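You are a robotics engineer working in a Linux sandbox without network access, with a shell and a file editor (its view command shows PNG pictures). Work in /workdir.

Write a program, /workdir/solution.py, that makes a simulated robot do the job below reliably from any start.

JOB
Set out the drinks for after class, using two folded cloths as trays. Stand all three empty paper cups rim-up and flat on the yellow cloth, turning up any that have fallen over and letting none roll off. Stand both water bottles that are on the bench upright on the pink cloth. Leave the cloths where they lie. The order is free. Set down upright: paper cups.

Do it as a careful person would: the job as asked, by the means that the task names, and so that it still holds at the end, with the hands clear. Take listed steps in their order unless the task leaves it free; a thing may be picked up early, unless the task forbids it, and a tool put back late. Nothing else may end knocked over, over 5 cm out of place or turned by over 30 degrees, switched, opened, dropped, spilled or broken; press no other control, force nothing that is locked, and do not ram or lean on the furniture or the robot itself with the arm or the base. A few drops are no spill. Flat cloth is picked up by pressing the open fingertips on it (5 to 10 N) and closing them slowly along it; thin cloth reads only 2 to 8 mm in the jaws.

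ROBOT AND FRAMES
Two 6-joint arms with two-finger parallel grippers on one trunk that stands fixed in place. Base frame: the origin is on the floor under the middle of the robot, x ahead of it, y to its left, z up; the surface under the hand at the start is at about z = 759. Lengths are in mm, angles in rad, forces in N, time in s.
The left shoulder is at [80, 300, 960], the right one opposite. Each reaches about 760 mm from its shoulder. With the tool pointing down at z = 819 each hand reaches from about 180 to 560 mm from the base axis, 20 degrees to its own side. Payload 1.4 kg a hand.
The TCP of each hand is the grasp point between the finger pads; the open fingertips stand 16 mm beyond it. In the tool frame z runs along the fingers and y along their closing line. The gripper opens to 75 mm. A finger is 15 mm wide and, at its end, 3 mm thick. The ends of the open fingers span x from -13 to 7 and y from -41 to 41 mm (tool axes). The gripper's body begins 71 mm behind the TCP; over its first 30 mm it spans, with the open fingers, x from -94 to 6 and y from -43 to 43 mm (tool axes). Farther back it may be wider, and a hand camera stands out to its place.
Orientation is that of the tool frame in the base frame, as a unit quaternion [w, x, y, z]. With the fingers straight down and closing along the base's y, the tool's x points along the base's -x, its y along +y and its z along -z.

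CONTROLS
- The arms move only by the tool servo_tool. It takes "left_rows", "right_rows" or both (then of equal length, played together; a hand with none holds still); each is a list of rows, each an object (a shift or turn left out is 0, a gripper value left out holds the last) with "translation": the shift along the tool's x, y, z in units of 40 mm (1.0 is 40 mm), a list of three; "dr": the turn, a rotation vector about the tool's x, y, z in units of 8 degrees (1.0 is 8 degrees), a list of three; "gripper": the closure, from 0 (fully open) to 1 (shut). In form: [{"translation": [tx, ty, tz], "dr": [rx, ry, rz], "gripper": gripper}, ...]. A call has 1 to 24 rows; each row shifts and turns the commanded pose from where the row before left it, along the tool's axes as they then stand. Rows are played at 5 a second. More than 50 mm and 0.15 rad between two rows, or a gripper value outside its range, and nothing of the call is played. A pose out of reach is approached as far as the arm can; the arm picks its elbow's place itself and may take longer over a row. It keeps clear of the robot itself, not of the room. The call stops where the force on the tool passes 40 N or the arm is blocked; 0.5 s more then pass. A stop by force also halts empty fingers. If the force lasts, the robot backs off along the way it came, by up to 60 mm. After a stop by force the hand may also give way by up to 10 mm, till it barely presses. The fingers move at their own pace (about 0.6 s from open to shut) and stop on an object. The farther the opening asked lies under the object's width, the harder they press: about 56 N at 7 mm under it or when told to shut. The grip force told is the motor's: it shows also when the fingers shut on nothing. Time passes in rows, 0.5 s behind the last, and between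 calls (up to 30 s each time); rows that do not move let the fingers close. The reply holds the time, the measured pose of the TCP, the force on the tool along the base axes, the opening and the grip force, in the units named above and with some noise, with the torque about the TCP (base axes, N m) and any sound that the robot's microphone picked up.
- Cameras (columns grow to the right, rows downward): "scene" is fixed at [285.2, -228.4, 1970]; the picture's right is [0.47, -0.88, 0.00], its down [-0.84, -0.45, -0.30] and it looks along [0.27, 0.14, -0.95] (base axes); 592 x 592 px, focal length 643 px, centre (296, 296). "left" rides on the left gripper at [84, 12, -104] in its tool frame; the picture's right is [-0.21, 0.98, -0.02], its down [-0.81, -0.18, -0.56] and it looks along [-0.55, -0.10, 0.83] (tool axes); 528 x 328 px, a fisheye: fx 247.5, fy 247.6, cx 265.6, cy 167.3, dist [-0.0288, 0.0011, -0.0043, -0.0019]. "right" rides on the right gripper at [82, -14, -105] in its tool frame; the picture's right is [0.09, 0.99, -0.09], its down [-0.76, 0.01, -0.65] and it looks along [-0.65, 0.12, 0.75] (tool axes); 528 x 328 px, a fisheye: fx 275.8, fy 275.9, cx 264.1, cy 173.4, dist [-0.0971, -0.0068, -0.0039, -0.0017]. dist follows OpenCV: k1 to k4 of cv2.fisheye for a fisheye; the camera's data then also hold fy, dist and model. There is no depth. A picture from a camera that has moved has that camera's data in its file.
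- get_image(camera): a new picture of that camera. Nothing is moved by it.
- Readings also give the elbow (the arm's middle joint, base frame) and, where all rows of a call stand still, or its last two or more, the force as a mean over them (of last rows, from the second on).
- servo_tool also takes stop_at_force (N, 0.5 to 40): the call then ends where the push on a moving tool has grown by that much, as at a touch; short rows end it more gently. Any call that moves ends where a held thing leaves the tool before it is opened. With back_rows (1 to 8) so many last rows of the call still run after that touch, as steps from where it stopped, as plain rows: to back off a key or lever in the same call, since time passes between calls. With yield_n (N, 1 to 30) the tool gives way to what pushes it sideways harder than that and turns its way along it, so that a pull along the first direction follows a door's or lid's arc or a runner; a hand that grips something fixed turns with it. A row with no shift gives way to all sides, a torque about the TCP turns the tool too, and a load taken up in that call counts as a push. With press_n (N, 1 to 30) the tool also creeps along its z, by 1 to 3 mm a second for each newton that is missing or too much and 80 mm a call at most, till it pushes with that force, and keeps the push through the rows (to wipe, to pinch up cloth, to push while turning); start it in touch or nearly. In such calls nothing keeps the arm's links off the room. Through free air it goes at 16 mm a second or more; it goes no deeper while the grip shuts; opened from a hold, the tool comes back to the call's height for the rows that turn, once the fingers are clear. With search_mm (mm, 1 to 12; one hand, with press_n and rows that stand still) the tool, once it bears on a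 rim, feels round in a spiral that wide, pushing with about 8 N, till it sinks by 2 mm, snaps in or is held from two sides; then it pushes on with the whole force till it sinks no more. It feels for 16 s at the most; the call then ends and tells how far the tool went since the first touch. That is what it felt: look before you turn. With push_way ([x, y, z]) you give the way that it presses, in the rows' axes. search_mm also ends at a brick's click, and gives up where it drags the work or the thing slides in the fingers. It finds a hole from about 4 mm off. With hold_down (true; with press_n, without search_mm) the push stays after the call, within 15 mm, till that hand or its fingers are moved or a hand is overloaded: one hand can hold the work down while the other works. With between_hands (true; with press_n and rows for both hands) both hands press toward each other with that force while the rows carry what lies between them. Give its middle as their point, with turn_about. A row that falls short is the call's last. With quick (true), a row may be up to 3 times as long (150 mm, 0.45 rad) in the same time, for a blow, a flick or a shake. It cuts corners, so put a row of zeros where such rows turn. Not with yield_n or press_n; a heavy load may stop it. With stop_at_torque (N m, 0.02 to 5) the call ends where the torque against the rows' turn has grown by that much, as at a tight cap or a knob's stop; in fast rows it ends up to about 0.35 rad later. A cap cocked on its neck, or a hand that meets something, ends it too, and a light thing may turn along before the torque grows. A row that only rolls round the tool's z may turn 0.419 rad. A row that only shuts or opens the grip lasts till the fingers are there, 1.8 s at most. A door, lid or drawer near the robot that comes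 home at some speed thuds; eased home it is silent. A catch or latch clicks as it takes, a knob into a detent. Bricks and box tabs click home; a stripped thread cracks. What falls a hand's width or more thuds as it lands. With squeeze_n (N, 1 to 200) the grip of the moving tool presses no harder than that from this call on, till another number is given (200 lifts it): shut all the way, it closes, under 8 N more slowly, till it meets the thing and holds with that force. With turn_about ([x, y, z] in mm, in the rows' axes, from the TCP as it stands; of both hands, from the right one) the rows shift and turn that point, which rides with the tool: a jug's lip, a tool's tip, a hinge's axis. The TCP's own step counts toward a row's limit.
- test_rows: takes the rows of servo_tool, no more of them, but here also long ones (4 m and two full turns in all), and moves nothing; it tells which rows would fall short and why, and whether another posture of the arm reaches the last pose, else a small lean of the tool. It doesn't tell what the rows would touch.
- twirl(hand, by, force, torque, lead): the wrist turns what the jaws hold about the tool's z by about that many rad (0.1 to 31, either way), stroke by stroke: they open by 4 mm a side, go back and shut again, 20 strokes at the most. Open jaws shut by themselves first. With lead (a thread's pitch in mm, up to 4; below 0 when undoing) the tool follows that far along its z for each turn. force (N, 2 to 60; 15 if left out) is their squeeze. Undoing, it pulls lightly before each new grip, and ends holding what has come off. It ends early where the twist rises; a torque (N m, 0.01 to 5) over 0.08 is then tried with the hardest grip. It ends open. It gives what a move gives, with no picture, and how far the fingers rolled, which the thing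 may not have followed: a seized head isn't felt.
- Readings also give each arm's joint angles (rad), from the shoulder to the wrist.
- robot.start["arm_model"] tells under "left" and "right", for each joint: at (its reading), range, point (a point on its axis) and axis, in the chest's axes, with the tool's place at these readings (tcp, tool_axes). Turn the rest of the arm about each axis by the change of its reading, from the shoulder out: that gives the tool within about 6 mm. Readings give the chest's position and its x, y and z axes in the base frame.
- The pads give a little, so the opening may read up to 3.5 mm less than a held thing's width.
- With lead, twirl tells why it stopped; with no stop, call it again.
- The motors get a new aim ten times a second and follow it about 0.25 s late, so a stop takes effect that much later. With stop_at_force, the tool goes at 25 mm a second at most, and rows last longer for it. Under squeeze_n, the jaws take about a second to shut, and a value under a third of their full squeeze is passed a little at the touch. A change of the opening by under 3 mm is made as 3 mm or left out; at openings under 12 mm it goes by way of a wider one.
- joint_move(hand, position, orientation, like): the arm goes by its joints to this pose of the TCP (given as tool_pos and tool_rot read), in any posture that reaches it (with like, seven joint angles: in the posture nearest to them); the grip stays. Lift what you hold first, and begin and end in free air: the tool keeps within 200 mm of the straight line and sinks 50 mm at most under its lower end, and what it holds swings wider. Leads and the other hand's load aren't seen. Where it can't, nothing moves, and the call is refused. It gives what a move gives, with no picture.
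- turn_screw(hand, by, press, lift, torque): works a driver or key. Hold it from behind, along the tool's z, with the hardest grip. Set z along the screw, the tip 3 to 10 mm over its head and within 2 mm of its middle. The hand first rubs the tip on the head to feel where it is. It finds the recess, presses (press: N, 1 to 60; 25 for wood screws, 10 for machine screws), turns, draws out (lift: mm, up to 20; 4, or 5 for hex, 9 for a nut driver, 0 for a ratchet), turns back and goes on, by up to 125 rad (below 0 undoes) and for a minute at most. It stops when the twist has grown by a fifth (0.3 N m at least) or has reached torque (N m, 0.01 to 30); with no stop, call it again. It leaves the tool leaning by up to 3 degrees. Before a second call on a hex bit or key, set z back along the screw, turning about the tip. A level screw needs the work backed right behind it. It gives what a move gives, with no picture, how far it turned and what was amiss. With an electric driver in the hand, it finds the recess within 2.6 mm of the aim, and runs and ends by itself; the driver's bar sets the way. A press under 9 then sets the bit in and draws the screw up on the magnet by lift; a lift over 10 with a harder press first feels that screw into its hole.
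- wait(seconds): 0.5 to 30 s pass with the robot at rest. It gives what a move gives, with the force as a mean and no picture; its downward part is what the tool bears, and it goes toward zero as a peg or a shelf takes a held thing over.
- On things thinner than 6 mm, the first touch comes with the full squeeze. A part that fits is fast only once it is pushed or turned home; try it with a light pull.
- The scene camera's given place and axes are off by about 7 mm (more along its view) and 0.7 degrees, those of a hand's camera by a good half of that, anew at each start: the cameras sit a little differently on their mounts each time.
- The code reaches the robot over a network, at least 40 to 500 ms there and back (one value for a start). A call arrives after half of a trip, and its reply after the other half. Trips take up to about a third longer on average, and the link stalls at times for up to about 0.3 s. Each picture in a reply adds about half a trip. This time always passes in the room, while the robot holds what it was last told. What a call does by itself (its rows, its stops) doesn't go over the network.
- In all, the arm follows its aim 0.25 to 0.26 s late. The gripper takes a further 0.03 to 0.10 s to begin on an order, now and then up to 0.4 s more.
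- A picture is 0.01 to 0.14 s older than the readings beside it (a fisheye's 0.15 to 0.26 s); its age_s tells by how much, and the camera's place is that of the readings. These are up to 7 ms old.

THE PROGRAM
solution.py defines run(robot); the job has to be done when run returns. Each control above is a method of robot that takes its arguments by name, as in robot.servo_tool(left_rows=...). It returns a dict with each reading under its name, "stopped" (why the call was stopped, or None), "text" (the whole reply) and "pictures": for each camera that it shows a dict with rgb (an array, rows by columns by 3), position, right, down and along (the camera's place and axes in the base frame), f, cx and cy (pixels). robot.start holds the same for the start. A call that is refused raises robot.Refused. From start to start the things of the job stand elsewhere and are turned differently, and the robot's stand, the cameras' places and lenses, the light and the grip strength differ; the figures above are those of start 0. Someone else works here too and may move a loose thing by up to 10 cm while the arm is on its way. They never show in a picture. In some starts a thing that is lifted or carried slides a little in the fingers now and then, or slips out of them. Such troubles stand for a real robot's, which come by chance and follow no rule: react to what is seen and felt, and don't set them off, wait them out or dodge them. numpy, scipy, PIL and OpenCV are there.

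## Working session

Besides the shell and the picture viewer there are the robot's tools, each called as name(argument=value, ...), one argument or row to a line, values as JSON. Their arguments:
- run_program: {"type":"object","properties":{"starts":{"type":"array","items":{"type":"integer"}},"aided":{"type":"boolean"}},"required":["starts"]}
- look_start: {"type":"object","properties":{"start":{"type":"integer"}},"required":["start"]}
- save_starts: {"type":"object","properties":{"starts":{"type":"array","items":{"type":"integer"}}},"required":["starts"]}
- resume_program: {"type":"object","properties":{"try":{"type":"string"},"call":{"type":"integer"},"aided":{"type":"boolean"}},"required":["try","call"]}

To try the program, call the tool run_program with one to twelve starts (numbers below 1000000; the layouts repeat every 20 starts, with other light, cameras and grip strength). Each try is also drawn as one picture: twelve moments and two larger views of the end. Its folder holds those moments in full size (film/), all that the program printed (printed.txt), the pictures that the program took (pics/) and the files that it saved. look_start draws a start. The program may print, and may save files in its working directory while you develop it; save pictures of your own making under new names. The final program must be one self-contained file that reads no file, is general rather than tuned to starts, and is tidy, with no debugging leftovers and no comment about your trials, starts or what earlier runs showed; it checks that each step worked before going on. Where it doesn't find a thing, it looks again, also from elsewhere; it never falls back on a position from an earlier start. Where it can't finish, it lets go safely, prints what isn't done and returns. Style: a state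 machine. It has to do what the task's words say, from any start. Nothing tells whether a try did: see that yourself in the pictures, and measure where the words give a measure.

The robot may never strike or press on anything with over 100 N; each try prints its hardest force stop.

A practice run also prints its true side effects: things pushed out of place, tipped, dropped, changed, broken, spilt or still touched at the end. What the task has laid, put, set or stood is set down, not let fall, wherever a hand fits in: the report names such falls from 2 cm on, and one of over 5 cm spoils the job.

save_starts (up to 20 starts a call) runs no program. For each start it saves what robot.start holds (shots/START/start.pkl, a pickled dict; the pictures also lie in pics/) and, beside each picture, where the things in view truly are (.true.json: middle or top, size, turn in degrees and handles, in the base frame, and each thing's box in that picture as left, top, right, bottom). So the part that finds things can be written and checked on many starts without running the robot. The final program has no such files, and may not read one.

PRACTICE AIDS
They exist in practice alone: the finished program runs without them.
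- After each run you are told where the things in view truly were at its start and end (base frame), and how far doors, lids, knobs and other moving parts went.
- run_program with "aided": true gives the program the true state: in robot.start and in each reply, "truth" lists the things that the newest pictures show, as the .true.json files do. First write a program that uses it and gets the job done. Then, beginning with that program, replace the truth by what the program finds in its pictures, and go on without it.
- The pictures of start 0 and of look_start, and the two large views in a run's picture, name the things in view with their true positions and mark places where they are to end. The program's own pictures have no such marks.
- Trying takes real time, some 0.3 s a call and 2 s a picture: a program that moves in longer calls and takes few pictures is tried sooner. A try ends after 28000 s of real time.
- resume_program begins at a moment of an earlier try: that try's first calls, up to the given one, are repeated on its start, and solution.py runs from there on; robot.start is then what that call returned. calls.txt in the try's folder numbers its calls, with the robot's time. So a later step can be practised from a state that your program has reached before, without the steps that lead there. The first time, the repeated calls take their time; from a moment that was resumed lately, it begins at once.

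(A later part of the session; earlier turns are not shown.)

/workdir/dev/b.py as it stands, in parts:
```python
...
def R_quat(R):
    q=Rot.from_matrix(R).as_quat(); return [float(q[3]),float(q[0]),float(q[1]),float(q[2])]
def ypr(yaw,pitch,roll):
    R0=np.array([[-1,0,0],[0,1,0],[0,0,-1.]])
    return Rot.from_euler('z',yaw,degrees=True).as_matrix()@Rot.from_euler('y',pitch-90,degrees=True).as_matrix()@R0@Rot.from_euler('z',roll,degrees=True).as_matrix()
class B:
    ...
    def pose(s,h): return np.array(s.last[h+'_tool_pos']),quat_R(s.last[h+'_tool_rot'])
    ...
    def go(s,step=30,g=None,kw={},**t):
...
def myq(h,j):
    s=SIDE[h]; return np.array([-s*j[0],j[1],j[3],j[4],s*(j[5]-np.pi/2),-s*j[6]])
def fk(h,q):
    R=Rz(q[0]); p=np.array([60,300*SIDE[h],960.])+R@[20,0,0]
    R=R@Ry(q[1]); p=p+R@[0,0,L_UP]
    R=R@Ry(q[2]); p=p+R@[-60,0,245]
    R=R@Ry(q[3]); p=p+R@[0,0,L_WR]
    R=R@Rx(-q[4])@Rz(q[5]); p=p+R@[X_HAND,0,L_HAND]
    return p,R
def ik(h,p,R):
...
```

```bash
cd /workdir; python3 -c "
import json,os,pickle,numpy as np
for s in [0,20,40,1,21,8,28,48,1008,18,38,58,78,1018]:
    seen={}
    for c in ['scene','left','right']:
        f=f'shots/{s}/pics/000_{c}.true.json'
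        if not os.path.exists(f): continue
        for t in json.load(open(f))['things']:
            seen[(t['name'],tuple(t['centre']))]=t
    d=pickle.load(open(f'shots/{s}/start.pkl','rb'))
    print('---',s,d['pictures']['scene']['position'],d['pictures']['scene']['f'],[([int(v) for v in seen[k]['centre']],seen[k].get('yaw')) for k in sorted(seen) if k[0] in('paper cup','chalk block')],[t['size'] for t in seen.values() if t['name']=='paper cup'][:1])
"
```

```text
--- 0 [ 285.2 -228.4 1970. ] 643.3 [([556, -451, 778], -48.0), ([582, -20, 816], 87.0), ([634, -396, 798], 18.0), ([653, -93, 813], 178.0)] [[96.0, 94.0, 109.0]]
--- 20 [ 786.6 -188.8 1935.4] 694.4 [([556, -451, 778], -48.0), ([582, -20, 816], 87.0), ([634, -396, 798], 18.0), ([653, -93, 813], 178.0)] [[96.0, 94.0, 109.0]]
--- 40 [ 585.1 -310.6 1959.5] 651.2 [([556, -451, 778], -48.0), ([582, -20, 816], 87.0), ([634, -396, 798], 18.0), ([653, -93, 813], 178.0)] [[96.0, 94.0, 109.0]]
--- 1 [ 629.8 1154.8 1812.9] 813.3 [([626, -353, 781], 0.0), ([545, 320, 800], 73.0), ([567, -121, 800], 76.0), ([694, 39, 819], 77.0)] [[95.0, 93.0, 116.0]]
--- 21 [ 153.9  114.6 1926.6] 685.0 [([626, -353, 781], 0.0), ([545, 320, 800], 73.0), ([567, -121, 800], 76.0), ([694, 39, 819], 77.0)] [[95.0, 93.0, 116.0]]
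--- 8 [ 558.3  320.7 1943. ] 673.9 [([610, -365, 801], -10.0), ([625, 137, 794], -115.0), ([742, -32, 818], 66.0), ([776, -117, 794], -30.0)] [[87.0, 85.0, 119.0]]
--- 28 [ 734.2   58.4 1945.4] 665.4 [([610, -365, 801], -10.0), ([625, 137, 794], -115.0), ([742, -32, 818], 66.0), ([776, -117, 794], -30.0)] [[87.0, 85.0, 119.0]]
--- 48 [ 619.1  331.4 1932. ] 652.1 [([610, -365, 801], -10.0), ([625, 137, 794], -115.0), ([742, -32, 818], 66.0), ([776, -117, 794], -30.0)] [[87.0, 85.0, 119.0]]
--- 1008 [ 219.   253.4 2283.4] 813.3 [([610, -365, 801], -10.0), ([625, 137, 794], -115.0), ([742, -32, 818], 66.0), ([776, -117, 794], -30.0)] [[87.0, 85.0, 119.0]]
--- 18 [  32.6   -8.9 1491.7] 294.2 [([340, -355, 804], -22.0), ([453, -370, 799], -46.0), ([613, -186, 821], 67.0), ([817, 92, 799], -71.0)] [[92.0, 90.0, 120.0]]
--- 38 [ -524.4 -1246.8  1594.2] 813.3 [([340, -355, 804], -22.0), ([453, -370, 799], -46.0), ([613, -186, 821], 67.0), ([817, 92, 799], -71.0)] [[92.0, 90.0, 120.0]]
--- 58 [  30.5  -10.5 1489.4] 228.8 [([340, -355, 804], -22.0), ([453, -370, 799], -46.0), ([613, -186, 821], 67.0), ([817, 92, 799], -71.0)] [[92.0, 90.0, 120.0]]
--- 78 [  34.6   -7.5 1494.2] 280.9 [([340, -355, 804], -22.0), ([453, -370, 799], -46.0), ([613, -186, 821], 67.0), ([817, 92, 799], -71.0)] [[92.0, 90.0, 120.0]]
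--- 1018 [  37.4  -10.4 1498.5] 252.2 [([340, -355, 804], -22.0), ([453, -370, 799], -46.0), ([613, -186, 821], 67.0), ([817, 92, 799], -71.0)] [[92.0, 90.0, 120.0]]
```

```bash
cd /workdir; python3 -c "
import pickle,numpy as np,cv2
ims=[]
for s in (38,39,26,23,32,58):
    d=pickle.load(open(f'shots/{s}/start.pkl','rb'))
    im=d['pictures']['scene']['rgb'][:,:,::-1].copy()
    cv2.putText(im,str(s),(10,30),0,1,(0,255,255),2)
    ims.append(cv2.resize(im,(500,500),interpolation=cv2.INTER_AREA))
cv2.imwrite(f'my/a.png',np.vstack([np.hstack(ims[:3]),np.hstack(ims[3:])]))
L=pickle.load(open('runs/003_start0/log.pkl','rb'))
L=[e for e in L if e['cam']!='scene']
ims=[L[i]['pic']['rgb'][::-1,::-1,::-1] for i in (0,1,2,3,10,11,12,15,16)]
cv2.imwrite('my/b.png',np.vstack([np.hstack(ims[i:i+3]) for i in (0,3,6)]))
"
```

```text
(no output)
```

View /workdir/my/a.png

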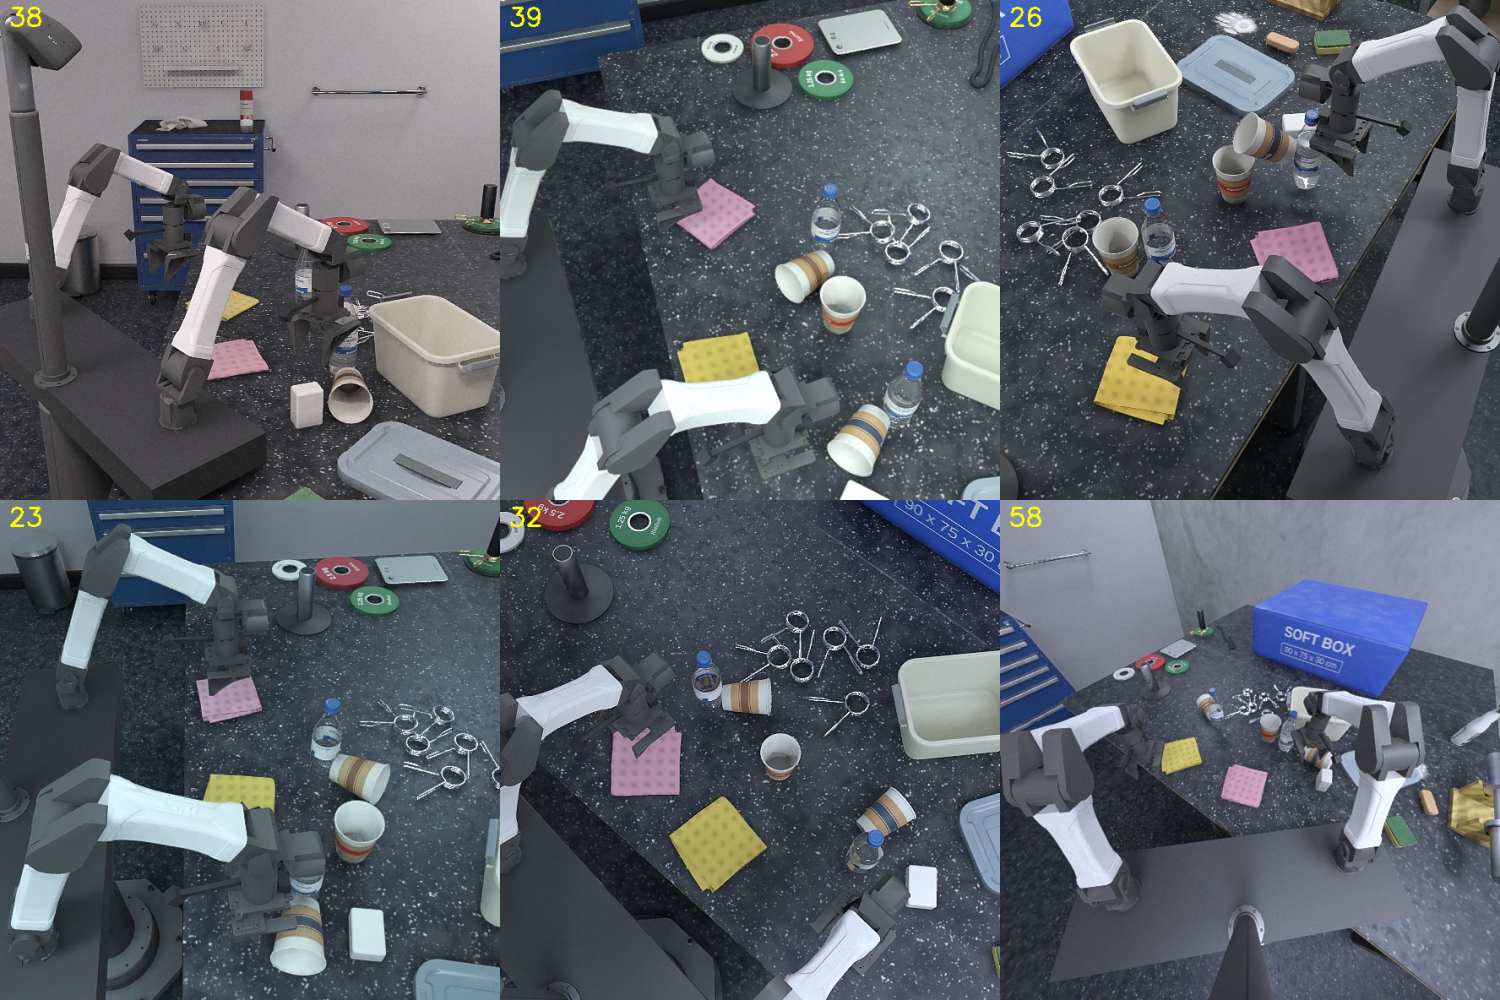

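View /workdir/my/b.png

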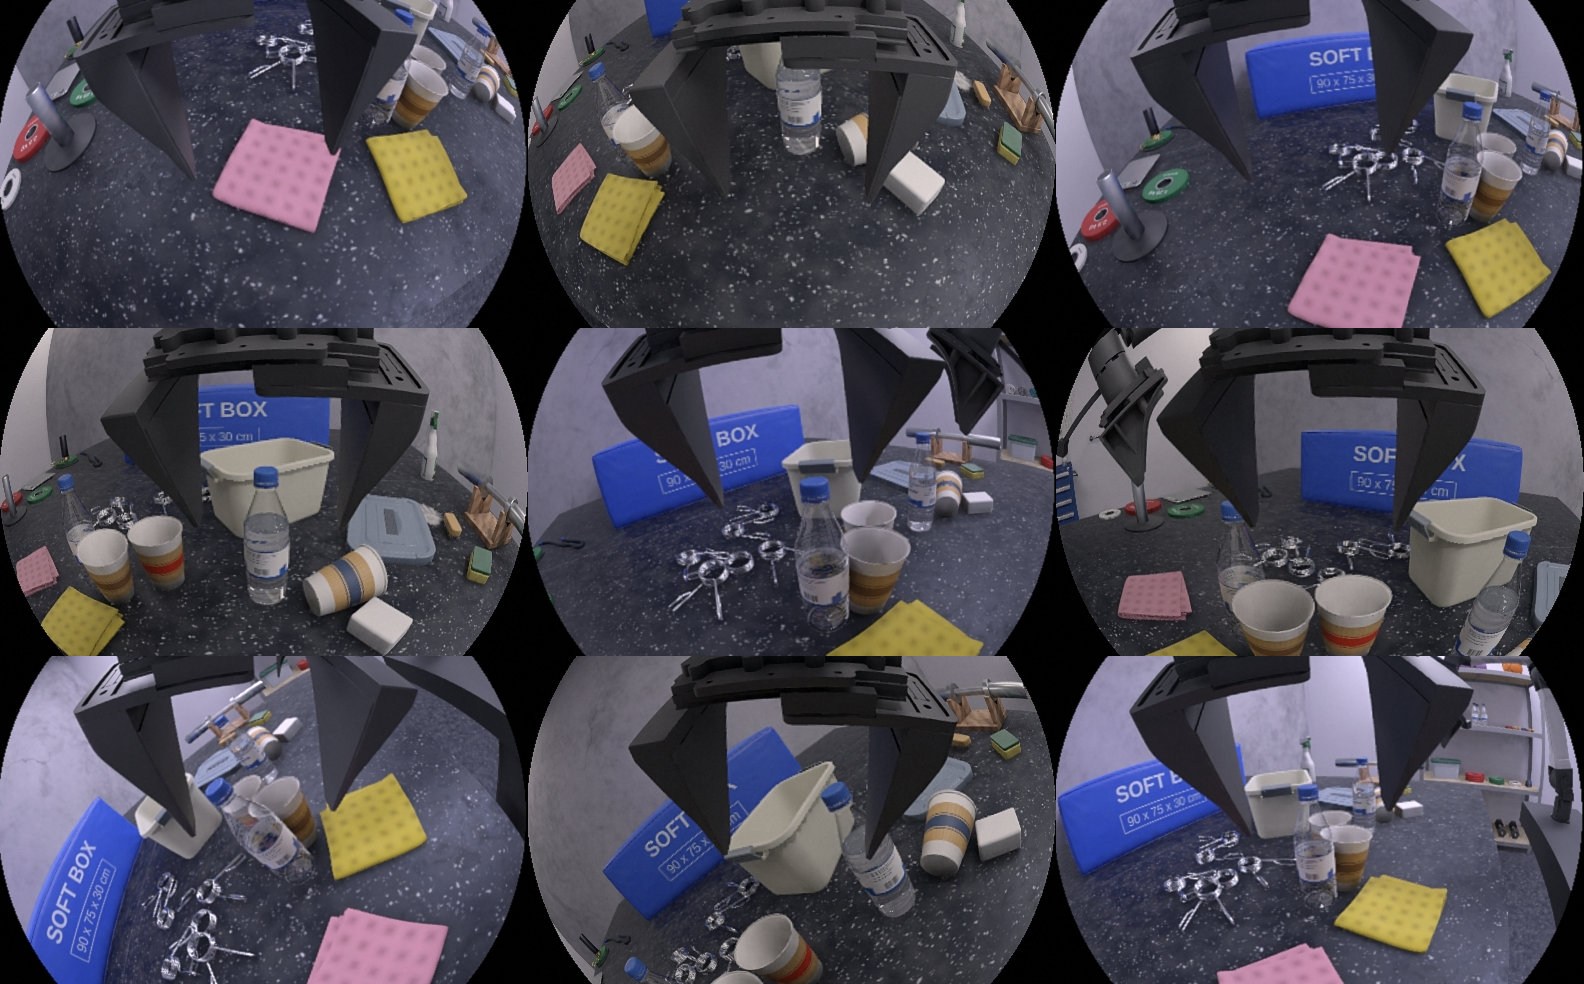

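```bash
cd /workdir && cat > dev/views0.py <<'EOF'
from reg0 import *
np.set_printoptions(suppress=True,linewidth=200)
lo=np.array([-1.5,-1.4,0.45,-1.45,-1.4]); hi=np.array([1.5,2,2.9,1.45,1.4])
def solve(cp,at,q6):
    def f(x):
        p,R=fk('left',np.r_[x,q6]); c=p+R@[83,13,-104]; d=R@[-0.6,-0.1,0.79]; w=np.array([*at,760])-c; w/=np.linalg.norm(w)
        low=min((p+R@v)[2] for v in ([0,41,16],[0,-41,16],[-94,60,-71],[-94,-60,-71],[110,13,-120]))
        return np.r_[(c-cp)/40,(d-w)/0.15,max(0,1020-low)/2]
    r=least_squares(f,[0,0.3,1.3,1,0],bounds=(lo,hi)); q=np.r_[r.x,q6]; p,R=fk('left',q); c=p+R@[83,13,-104]; d=R@[-0.6,-0.1,0.79]
    print(q.round(2).tolist(),'tcp',p.round(),'cam',c.round(),'down',np.degrees(np.arcsin(-d[2])).round(),'hit',(c+d*(760-c[2])/d[2]).round()[:2])
for a in [((300,300,1130),(550,280),0),((380,330,1130),(480,330),-0.9),((420,330,1130),(470,300),-1.9),((600,330,1110),(680,250),-1.9),((600,80,1110),(680,50),-1.9),((420,60,1130),(470,0),-1.9),
          ((300,150,1100),(600,-50),0.0),((420,120,1130),(520,50),1.0),((420,120,1130),(470,80),1.9),((600,200,1110),(680,150),1.9),((500,520,1100),(580,200),1.5),((330,450,1130),(520,100),0.9),((260,420,1130),(520,60),0.8)]: solve(*a)
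EOF
python3 dev/views0.py
cat dev/b.py - > solution.py <<'EOF'
def run(robot):
    import sys
    sys.stdout=open('out.txt','w')
    np.set_printoptions(suppress=True,linewidth=200)
    b=B(robot); h='left'; rec=[]
    def note(tag):
        q=ik(h,*b.pose(h)); qc=ik(h,*b.cmd[h]); rec.append((tag,qc,myq(h,b.last[h+'_joint angles']),b.cmd[h][0],b.pose(h)[0],b.last[h+'_force'],b.last['time_s']))
    for P,pi in (([400,300,950.],70),([720,450,900.],30)):
        P=np.array(P); R=ypr(0,pi,0)
        b.last=robot.joint_move(hand=h,position=list(P),orientation=R_quat(R)); b.cmd[h]=(P,R); note('jm')
        b.last=robot.wait(seconds=2); note('wait')
        b.go(left=(P,R)); note('zero')
        b.go(left=(P,R)); note('zero')
        for ax in (2,0,1):
            for d in [2]*8+[-2]*12+[2]*4:
                P=P+np.eye(3)[ax]*d; b.go(left=(P,R)); note('xyz'[ax])
            b.last=robot.wait(seconds=2); note('wait')
        for st in (3,8,20):
            for d in (40,-40):
                P=P+[0,0,d]; b.go(step=st,left=(P,R)); note(f'z{d}/{st}')
                b.last=robot.wait(seconds=1); note('wait')
    pickle.dump(rec,open('rec.pkl','wb')); sys.stdout.flush()
EOF
```

```text
[-0.03, 0.22, 1.33, 1.45, 0.03, 0.0] tcp [ 371.  296. 1037.] cam [ 275.  309. 1129.] down 45.0 hit [643. 259.]
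[0.51, 0.33, 1.45, 1.45, -0.74, -0.9] tcp [ 403.  333. 1046.] cam [ 345.  333. 1166.] down 64.0 hit [543. 321.]
[0.44, 0.14, 1.75, 1.08, -0.72, -1.9] tcp [ 439.  323. 1034.] cam [ 428.  325. 1167.] down 83.0 hit [467. 310.]
[0.29, 0.92, 0.6, 1.39, -0.8, -1.9] tcp [ 604.  308. 1041.] cam [ 583.  319. 1172.] down 78.0 hit [655. 276.]
[-0.16, 0.67, 0.99, 0.89, -0.54, -1.9] tcp [ 586.   90. 1047.] cam [ 524.   82. 1165.] down 62.0 hit [740.  96.]
[-0.28, 0.4, 1.43, 1.07, -0.71, -1.9] tcp [ 435.   44. 1033.] cam [ 419.   54. 1165.] down 80.0 hit [469.  14.]
[-0.59, 0.43, 1.04, 1.45, 0.07, 0.0] tcp [ 380.  100. 1038.] cam [ 297.  163. 1123.] down 40.0 hit [635. -94.]
[-0.8, 0.62, 0.97, 1.45, 0.7, 1.0] tcp [ 446.   97. 1050.] cam [ 408.  125. 1175.] down 69.0 hit [537.  43.]
[-0.8, 0.15, 1.73, 0.83, 0.63, 1.9] tcp [ 434.  105. 1041.] cam [ 422.  117. 1173.] down 81.0 hit [469.  86.]
[-0.42, 0.61, 1.11, 0.8, 0.51, 1.9] tcp [ 611.  184. 1049.] cam [ 577.  215. 1174.] down 70.0 hit [695. 123.]
[0.21, 0.61, 0.77, 1.45, -0.11, 1.5] tcp [ 517.  421. 1047.] cam [ 476.  510. 1139.] down 44.0 hit [640. 162.]
[0.11, 0.2, 1.35, 1.45, -0.12, 0.9] tcp [ 381.  349. 1037.] cam [ 318.  427. 1125.] down 42.0 hit [565. 114.]
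[0.1, 0.0, 1.56, 1.45, -0.17, 0.8] tcp [ 325.  328. 1040.] cam [ 257.  407. 1123.] down 40.0 hit [535.  76.]
```

run_program(
  starts=[0],
)

```text
start 0: the program ran to its end; ended at 204 s after 182 calls; force stops 0; side effects: none; picture: runs/005_start0/film.png
truly, at the start (base frame, mm): paper cup middle [582.0, -20.0, 816.0], turned 87.0 degrees; folded cleaning cloth middle [460.0, 22.0, 768.0]; paper cup middle [634.0, -396.0, 798.0], turned 18.0 degrees; paper cup middle [653.0, -93.0, 813.0], turned 178.0 degrees; water bottle middle [601.0, 50.0, 865.0], turned 80.0 degrees; folded cleaning cloth middle [520.0, 257.0, 768.0]; water bottle middle [650.0, -276.0, 865.0], turned 143.0 degrees; chalk block middle [556.0, -451.0, 778.0], turned -48.0 degrees; lid middle [650.0, -276.0, 968.0], turned 143.0 degrees; lid middle [601.0, 50.0, 968.0], turned 80.0 degrees; silver collar handle middle [787.0, 176.0, 781.0], turned to -0.0 degrees (shut 0.0, open 42.0); spring collar middle [783.0, 197.0, 776.0], turned 139.0 degrees
truly, at the end (base frame, mm): paper cup middle [582.0, -20.0, 816.0], turned 87.0 degrees; folded cleaning cloth middle [460.0, 22.0, 768.0]; paper cup middle [634.0, -396.0, 798.0], turned 18.0 degrees; paper cup middle [653.0, -93.0, 813.0], turned 178.0 degrees; water bottle middle [601.0, 50.0, 865.0], turned 80.0 degrees; folded cleaning cloth middle [520.0, 257.0, 768.0]; water bottle middle [650.0, -276.0, 865.0], turned 143.0 degrees; chalk block middle [556.0, -451.0, 778.0], turned -48.0 degrees; lid middle [650.0, -276.0, 968.0], turned 143.0 degrees; plate post middle [695.0, 715.0, 843.0], turned -110.0 degrees; silver collar handle middle [787.0, 176.0, 781.0], turned to -0.0 degrees (shut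 0.0, open 42.0); spring collar middle [783.0, 197.0, 776.0], turned 139.0 degrees; silver collar handle middle [892.0, 193.0, 778.0], turned to 0.0 degrees (shut 0.0, open 42.0); spring collar middle [871.0, 200.0, 779.0], turned -163.0 degrees; weight plate middle [897.0, 710.0, 766.0], turned 85.0 degrees; silver collar handle middle [832.0, 119.0, 771.0], turned to -0.0 degrees (shut 0.0, open 42.0)
truly, parts that move: silver collar handle turns from 0 (shut) to 42 (open) degrees: -0 at the start, -0 to -0 on the way, -0 at the end; silver collar handle turns from 0 (shut) to 42 (open) degrees: -0 at the start, -0 to -0 on the way, -0 at the end; silver collar handle turns from 0 (shut) to 42 (open) degrees: 0 at the start, 0 to 0 on the way, 0 at the end; silver collar handle turns from 0 (shut) to 42 (open) degrees: -0 at the start, -0 to -0 on the way, -0 at the end
```

```bash
cd /workdir; python3 -c "
import pickle,numpy as np,glob
np.set_printoptions(suppress=True,linewidth=200)
R=pickle.load(open(sorted(glob.glob('runs/*/rec.pkl'))[-1],'rb'))
f=lambda v,n:' '.join(f'{x:.{n}f}' for x in v)
for i,(t,qc,q,pc,p,F,ts) in enumerate(R):
    if t in 'xyz' and i%2: continue
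    print(t,f(pc-R[0][3] if i<91 else pc-R[91][3],0),'| e',f(p-pc,1),'| q',f(np.degrees(q-qc)[:4],2),'| F',f(F,0))
"
```

```text
jm 0 0 0 | e 0.4 -0.8 -0.1 | q -0.17 0.29 -0.16 0.02 | F -0 -1 1
wait 0 0 0 | e 0.5 -0.9 -0.1 | q -0.17 0.29 -0.16 0.02 | F 0 -0 -0
zero 0 0 0 | e 0.5 -0.9 -0.1 | q -0.17 0.29 -0.16 0.02 | F 1 -0 1
zero 0 0 0 | e 0.5 -0.9 -0.1 | q -0.17 0.29 -0.16 0.02 | F 0 1 1
z 0 0 2 | e 0.3 -0.8 -2.0 | q -0.17 0.34 0.24 -0.43 | F 0 -1 -1
z 0 0 6 | e -0.5 -0.8 -3.1 | q -0.17 0.43 0.36 -0.31 | F -4 -1 -3
z 0 0 10 | e -0.9 -0.9 -5.0 | q -0.17 0.51 0.67 -0.52 | F 0 0 -2
z 0 0 14 | e -1.0 -0.7 -5.0 | q -0.17 0.57 0.59 -0.51 | F 1 -0 -2
z 0 0 14 | e -1.0 -0.9 -3.2 | q -0.17 0.57 0.19 0.01 | F 1 -0 -1
z 0 0 10 | e 0.3 -0.6 0.4 | q -0.17 0.51 -0.53 0.39 | F 5 -0 2
z 0 0 6 | e 0.4 -0.7 0.6 | q -0.17 0.43 -0.44 0.27 | F 4 0 2
z 0 0 2 | e 0.5 -0.5 0.7 | q -0.17 0.34 -0.34 0.20 | F 2 -1 2
z 0 0 -2 | e 0.1 -0.8 0.9 | q -0.17 0.23 -0.28 0.18 | F 3 -0 1
z 0 0 -6 | e 0.5 -0.5 1.6 | q -0.11 0.11 -0.31 0.23 | F 3 -1 2
z 0 0 -6 | e 0.2 -0.9 0.4 | q -0.17 0.11 -0.03 -0.12 | F -0 -1 1
z 0 0 -2 | e -1.4 -1.0 -3.3 | q -0.29 0.23 0.64 -0.50 | F -0 1 -2
wait 0 0 0 | e -0.6 -0.7 -3.1 | q -0.17 0.29 0.52 -0.55 | F -2 -0 -2
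x 4 0 0 | e -1.6 -0.4 0.5 | q -0.17 -0.46 0.63 -0.49 | F -2 1 -1
x 8 0 0 | e -1.2 -0.6 0.9 | q -0.11 -0.40 0.58 -0.49 | F -4 -1 -2
x 12 0 0 | e -0.5 -0.8 0.7 | q -0.17 -0.29 0.48 -0.51 | F -4 -1 -1
x 16 0 0 | e -0.8 -1.1 0.2 | q -0.17 -0.35 0.58 -0.54 | F -4 -0 -1
x 12 0 0 | e 2.6 -0.6 0.6 | q -0.17 0.51 -0.43 -0.22 | F 2 0 1
x 8 0 0 | e 1.5 -0.6 -2.0 | q -0.17 0.80 -0.34 -0.09 | F 4 -1 1
x 4 0 0 | e 1.2 -0.7 -2.4 | q -0.17 0.97 -0.52 0.03 | F 4 -0 1
x 0 0 0 | e 0.4 -0.6 -1.9 | q -0.17 0.69 -0.34 0.13 | F 3 -1 1
x -4 0 0 | e 0.1 -0.8 -2.0 | q -0.17 0.75 -0.32 0.22 | F 7 1 2
x -8 0 0 | e 0.6 -0.8 -1.8 | q -0.17 0.92 -0.45 0.19 | F 6 -0 2
x -4 0 0 | e -3.3 -0.7 -2.2 | q -0.17 0.06 0.49 0.11 | F -1 0 -0
x 0 0 0 | e -2.4 -0.6 0.7 | q -0.17 -0.40 0.47 -0.04 | F -4 0 -2
wait 0 0 0 | e -2.4 -0.6 0.7 | q -0.17 -0.40 0.47 -0.04 | F -3 -1 -1
y 0 2 0 | e -2.1 -1.7 1.0 | q -0.35 -0.40 0.47 -0.04 | F -3 -1 -0
y 0 6 0 | e -2.2 -0.5 0.6 | q -0.26 -0.30 0.37 -0.04 | F -2 -2 -1
y 0 10 0 | e -2.0 -0.4 0.4 | q -0.28 -0.32 0.39 -0.05 | F -2 -1 -0
y 0 14 0 | e -2.2 -0.6 0.5 | q -0.30 -0.35 0.43 -0.07 | F -3 -1 -0
y 0 14 0 | e -2.3 0.8 0.6 | q -0.07 -0.24 0.43 -0.07 | F -2 0 -1
y 0 10 0 | e -2.0 1.0 0.4 | q 0.01 -0.32 0.39 -0.05 | F -2 -0 -0
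y 0 6 0 | e -2.1 0.6 0.2 | q 0.03 -0.30 0.37 -0.04 | F -1 0 -1
y 0 2 0 | e -2.1 0.8 0.3 | q 0.16 -0.29 0.35 -0.04 | F -4 1 -1
y 0 -2 0 | e -2.0 0.2 0.2 | q 0.07 -0.29 0.47 -0.04 | F -1 -0 0
y 0 -6 0 | e -2.1 0.1 0.1 | q 0.09 -0.30 0.48 -0.04 | F -3 2 -1
y 0 -6 0 | e -2.4 -0.9 0.3 | q -0.14 -0.18 0.48 -0.04 | F -4 1 -2
y 0 -2 0 | e -2.1 -1.6 0.5 | q -0.22 -0.29 0.47 -0.04 | F -3 -1 -1
wait 0 0 0 | e -2.3 -1.1 0.1 | q -0.17 -0.28 0.47 -0.04 | F -3 -1 -0
z40/3 0 0 40 | e -0.3 -0.8 -2.1 | q -0.17 0.20 0.50 -0.51 | F -3 -1 -2
wait 0 0 40 | e -0.3 -0.8 -2.1 | q -0.17 0.09 0.50 -0.51 | F -3 -1 -2
z-40/3 0 0 0 | e 0.8 -0.2 3.8 | q -0.11 -0.17 -0.34 0.13 | F 3 -0 3
wait 0 0 0 | e -0.1 -0.3 2.8 | q -0.11 -0.17 -0.05 0.02 | F 0 -2 2
z40/8 0 0 40 | e -0.5 -0.3 -4.0 | q -0.11 0.09 0.85 -0.79 | F -2 0 -3
wait 0 0 40 | e -0.5 -0.3 -4.0 | q -0.11 0.09 0.91 -0.79 | F -2 -0 -2
z-40/8 0 0 0 | e 0.3 -0.5 3.9 | q -0.11 -0.17 -0.34 0.25 | F -1 -0 2
wait 0 0 0 | e 0.7 -0.5 4.0 | q -0.11 -0.17 -0.34 0.13 | F 1 0 1
z40/20 0 0 40 | e -1.3 -0.3 -3.7 | q -0.11 0.09 0.85 -0.51 | F -2 -0 -3
wait 0 0 40 | e -1.3 -0.3 -3.6 | q -0.11 0.09 0.85 -0.51 | F -1 -0 -2
z-40/20 0 0 0 | e 1.1 -0.4 3.9 | q -0.11 -0.17 -0.34 0.02 | F -0 0 2
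wait 0 0 0 | e 1.1 -0.4 3.9 | q -0.11 -0.17 -0.34 0.02 | F 0 0 1
jm 0 0 0 | e -1.9 0.3 1.3 | q -0.02 -0.32 0.38 0.07 | F -13 -5 0
wait 0 0 0 | e -1.3 1.1 3.7 | q 0.10 -0.32 0.09 0.07 | F -8 -2 0
zero 0 0 0 | e -1.3 1.1 3.7 | q 0.10 -0.32 0.09 0.07 | F -7 -2 -0
zero 0 0 0 | e -1.3 1.1 3.7 | q 0.10 -0.32 0.09 0.07 | F -7 -2 -0
z 0 0 4 | e -0.2 1.4 3.2 | q 0.10 -0.13 -0.17 -0.16 | F -6 -1 -1
z 0 0 8 | e -0.1 1.0 1.3 | q -0.02 0.06 -0.11 -0.22 | F -11 -4 -1
z 0 0 12 | e -1.2 2.1 -2.2 | q 0.10 0.22 0.21 -0.25 | F -11 -4 -1
z 0 0 16 | e -1.0 1.4 -2.2 | q 0.10 0.26 0.04 -0.17 | F -6 -2 -1
z 0 0 12 | e -0.6 0.2 1.4 | q -0.02 0.22 -0.71 0.61 | F -9 -2 0
z 0 0 8 | e -0.1 1.8 6.0 | q 0.10 0.06 -1.31 1.09 | F -1 -1 1
z 0 0 4 | e -0.1 1.3 6.7 | q 0.10 -0.13 -1.08 0.93 | F 4 1 2
z 0 0 0 | e -0.3 0.9 6.7 | q -0.02 -0.21 -0.88 0.87 | F -7 -2 1
z 0 0 -4 | e -0.2 1.2 8.7 | q 0.10 -0.30 -1.05 1.03 | F -2 0 1
z 0 0 -8 | e 0.2 1.8 10.0 | q 0.10 -0.36 -1.14 1.06 | F 1 -0 3
z 0 0 -4 | e 0.0 1.8 6.2 | q 0.10 -0.25 -0.54 0.34 | F -2 -1 0
z 0 0 0 | e -0.8 1.7 1.4 | q 0.10 -0.04 -0.02 -0.10 | F -6 -2 -1
wait 0 0 0 | e -0.8 1.7 1.3 | q 0.10 -0.04 -0.02 -0.10 | F -6 -1 -0
x 2 0 0 | e 0.2 2.0 9.0 | q 0.15 -0.57 -0.17 0.01 | F -10 -4 0
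x 6 0 0 | e -0.2 2.3 8.0 | q 0.15 -0.60 -0.11 -0.12 | F -9 -2 -1
x 10 0 0 | e -0.7 1.6 7.4 | q 0.20 -0.67 0.25 -0.34 | F -16 -4 -0
x 14 0 0 | e -0.4 1.7 7.7 | q 0.19 -0.62 -0.00 -0.06 | F -11 -3 0
x 14 0 0 | e 0.8 2.0 7.7 | q 0.19 -0.11 -0.81 0.22 | F -2 -1 0
x 10 0 0 | e -0.9 1.4 -7.8 | q 0.20 1.23 -1.13 0.69 | F 16 4 -0
x 6 0 0 | e -1.5 1.9 -11.3 | q 0.15 1.69 -1.49 1.20 | F 9 3 -0
x 2 0 0 | e -1.7 1.1 -12.2 | q 0.04 1.55 -1.09 0.93 | F 8 3 -1
x -2 0 0 | e -1.8 0.3 -11.1 | q 0.04 1.40 -0.99 1.03 | F 14 4 -0
x -6 0 0 | e -0.8 0.3 -11.4 | q 0.04 1.63 -1.27 1.00 | F 10 3 -1
x -6 0 0 | e -2.8 0.2 -10.5 | q 0.04 0.95 -0.07 0.43 | F -8 -3 -2
x -2 0 0 | e -1.0 0.8 4.2 | q 0.04 -0.38 0.10 -0.06 | F -15 -5 -0
wait 0 0 0 | e 0.1 1.0 7.6 | q -0.02 -0.49 -0.02 -0.22 | F -8 -2 -0
y 0 4 0 | e 0.7 -0.7 6.8 | q -0.07 -0.41 -0.16 0.01 | F -9 -2 0
y 0 8 0 | e 0.3 -1.3 6.4 | q -0.18 -0.45 0.07 -0.23 | F -8 -2 -0
y 0 12 0 | e 1.0 -1.4 7.6 | q -0.17 -0.51 -0.34 0.03 | F -8 -3 0
y 0 16 0 | e 0.3 -0.7 7.1 | q -0.16 -0.53 -0.04 -0.08 | F -8 -3 0
y 0 12 0 | e 1.0 1.2 7.6 | q 0.12 -0.11 -0.98 0.37 | F 1 1 1
y 0 8 0 | e 0.6 2.4 4.0 | q 0.22 0.29 -1.36 0.69 | F 3 1 -0
y 0 4 0 | e 0.1 1.7 0.0 | q 0.22 0.80 -1.48 0.99 | F 4 1 1
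y 0 0 0 | e -1.4 1.2 -8.4 | q 0.21 1.17 -0.88 0.70 | F 7 3 -0
y 0 -4 0 | e -1.6 1.2 -10.8 | q 0.21 1.41 -1.00 0.85 | F 8 2 -2
y 0 -8 0 | e -1.6 1.2 -11.5 | q 0.20 1.47 -1.09 0.93 | F 5 3 0
y 0 -4 0 | e -2.0 -0.9 -10.7 | q -0.02 1.12 -0.43 0.45 | F 10 3 -2
y 0 0 0 | e -1.0 -2.2 -7.2 | q -0.19 0.77 -0.19 0.18 | F -3 -1 -1
wait 0 0 0 | e -1.0 -2.2 -7.1 | q -0.19 0.77 -0.19 0.18 | F -3 -2 -0
z40/3 0 0 40 | e 0.2 -1.5 -10.6 | q -0.19 1.27 -0.43 0.03 | F -4 -2 -3
wait 0 0 40 | e 0.2 -1.6 -10.8 | q -0.19 1.27 -0.43 0.03 | F -2 -1 -2
z-40/3 0 0 0 | e 0.2 -0.1 -0.4 | q -0.08 0.59 -1.11 0.81 | F 6 2 -0
wait 0 0 0 | e 0.2 -0.1 -0.6 | q -0.08 0.59 -1.11 0.81 | F 4 0 1
z40/8 0 0 40 | e -0.2 -1.3 -10.9 | q -0.19 1.16 -0.26 -0.09 | F 7 2 -2
wait 0 0 40 | e -0.3 -1.2 -11.2 | q -0.19 1.16 -0.26 -0.09 | F 0 1 -1
z-40/8 0 0 0 | e -0.9 -0.6 -3.3 | q -0.08 0.59 -0.71 0.70 | F 7 2 0
wait 0 0 0 | e -1.0 -0.8 -3.5 | q -0.08 0.59 -0.60 0.70 | F 2 1 0
z40/20 0 0 40 | e -0.7 -1.4 -13.7 | q -0.19 1.16 0.09 -0.09 | F -11 -4 -3
wait 0 0 40 | e -0.7 -1.5 -12.3 | q -0.19 1.16 -0.03 -0.09 | F -1 -0 -2
z-40/20 0 0 0 | e 0.6 0.3 1.7 | q -0.02 0.59 -1.40 1.10 | F 2 0 1
wait 0 0 0 | e 0.6 0.1 1.8 | q -0.08 0.48 -1.40 1.10 | F 4 0 1
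```

```bash
mkdir -p /workdir/src && cd /workdir && python3 - <<'EOF'
import pickle,numpy as np
A=[]
for s in range(20):
    d=pickle.load(open(f'shots/{s}/start.pkl','rb'))
    for h in('left','right'):
        m=d['arm_model'][h]; P=np.array(m['point']); ax=np.array(m['axis']); T=np.array(m['tool_axes']); q=m['at']
        w=P[5]+ax[5]*((P[4]-P[5])@ax[5]); f=P[4]-P[3]
        A.append([np.linalg.norm(P[3]-P[1]),np.linalg.norm(f),q[1]+q[3]-np.arctan2(np.hypot(*f[:2]),f[2]),np.linalg.norm(w-P[4]),*(T@(m['tcp']-w)),np.linalg.norm((P[1]-P[0])[:2]),P[1][2],d['chest position'][2]])
print(np.mean(A,0).round(4),np.std(A,0).round(3))
EOF
```

```text
[2.639992e+02 2.522352e+02 2.402000e-01 7.399720e+01 4.399540e+01
 6.300000e-03 1.663071e+02 2.000250e+01 0.000000e+00 9.600000e+02] [0.032 0.035 0.    0.038 0.038 0.049 0.038 0.009 0.    0.11 ]
```

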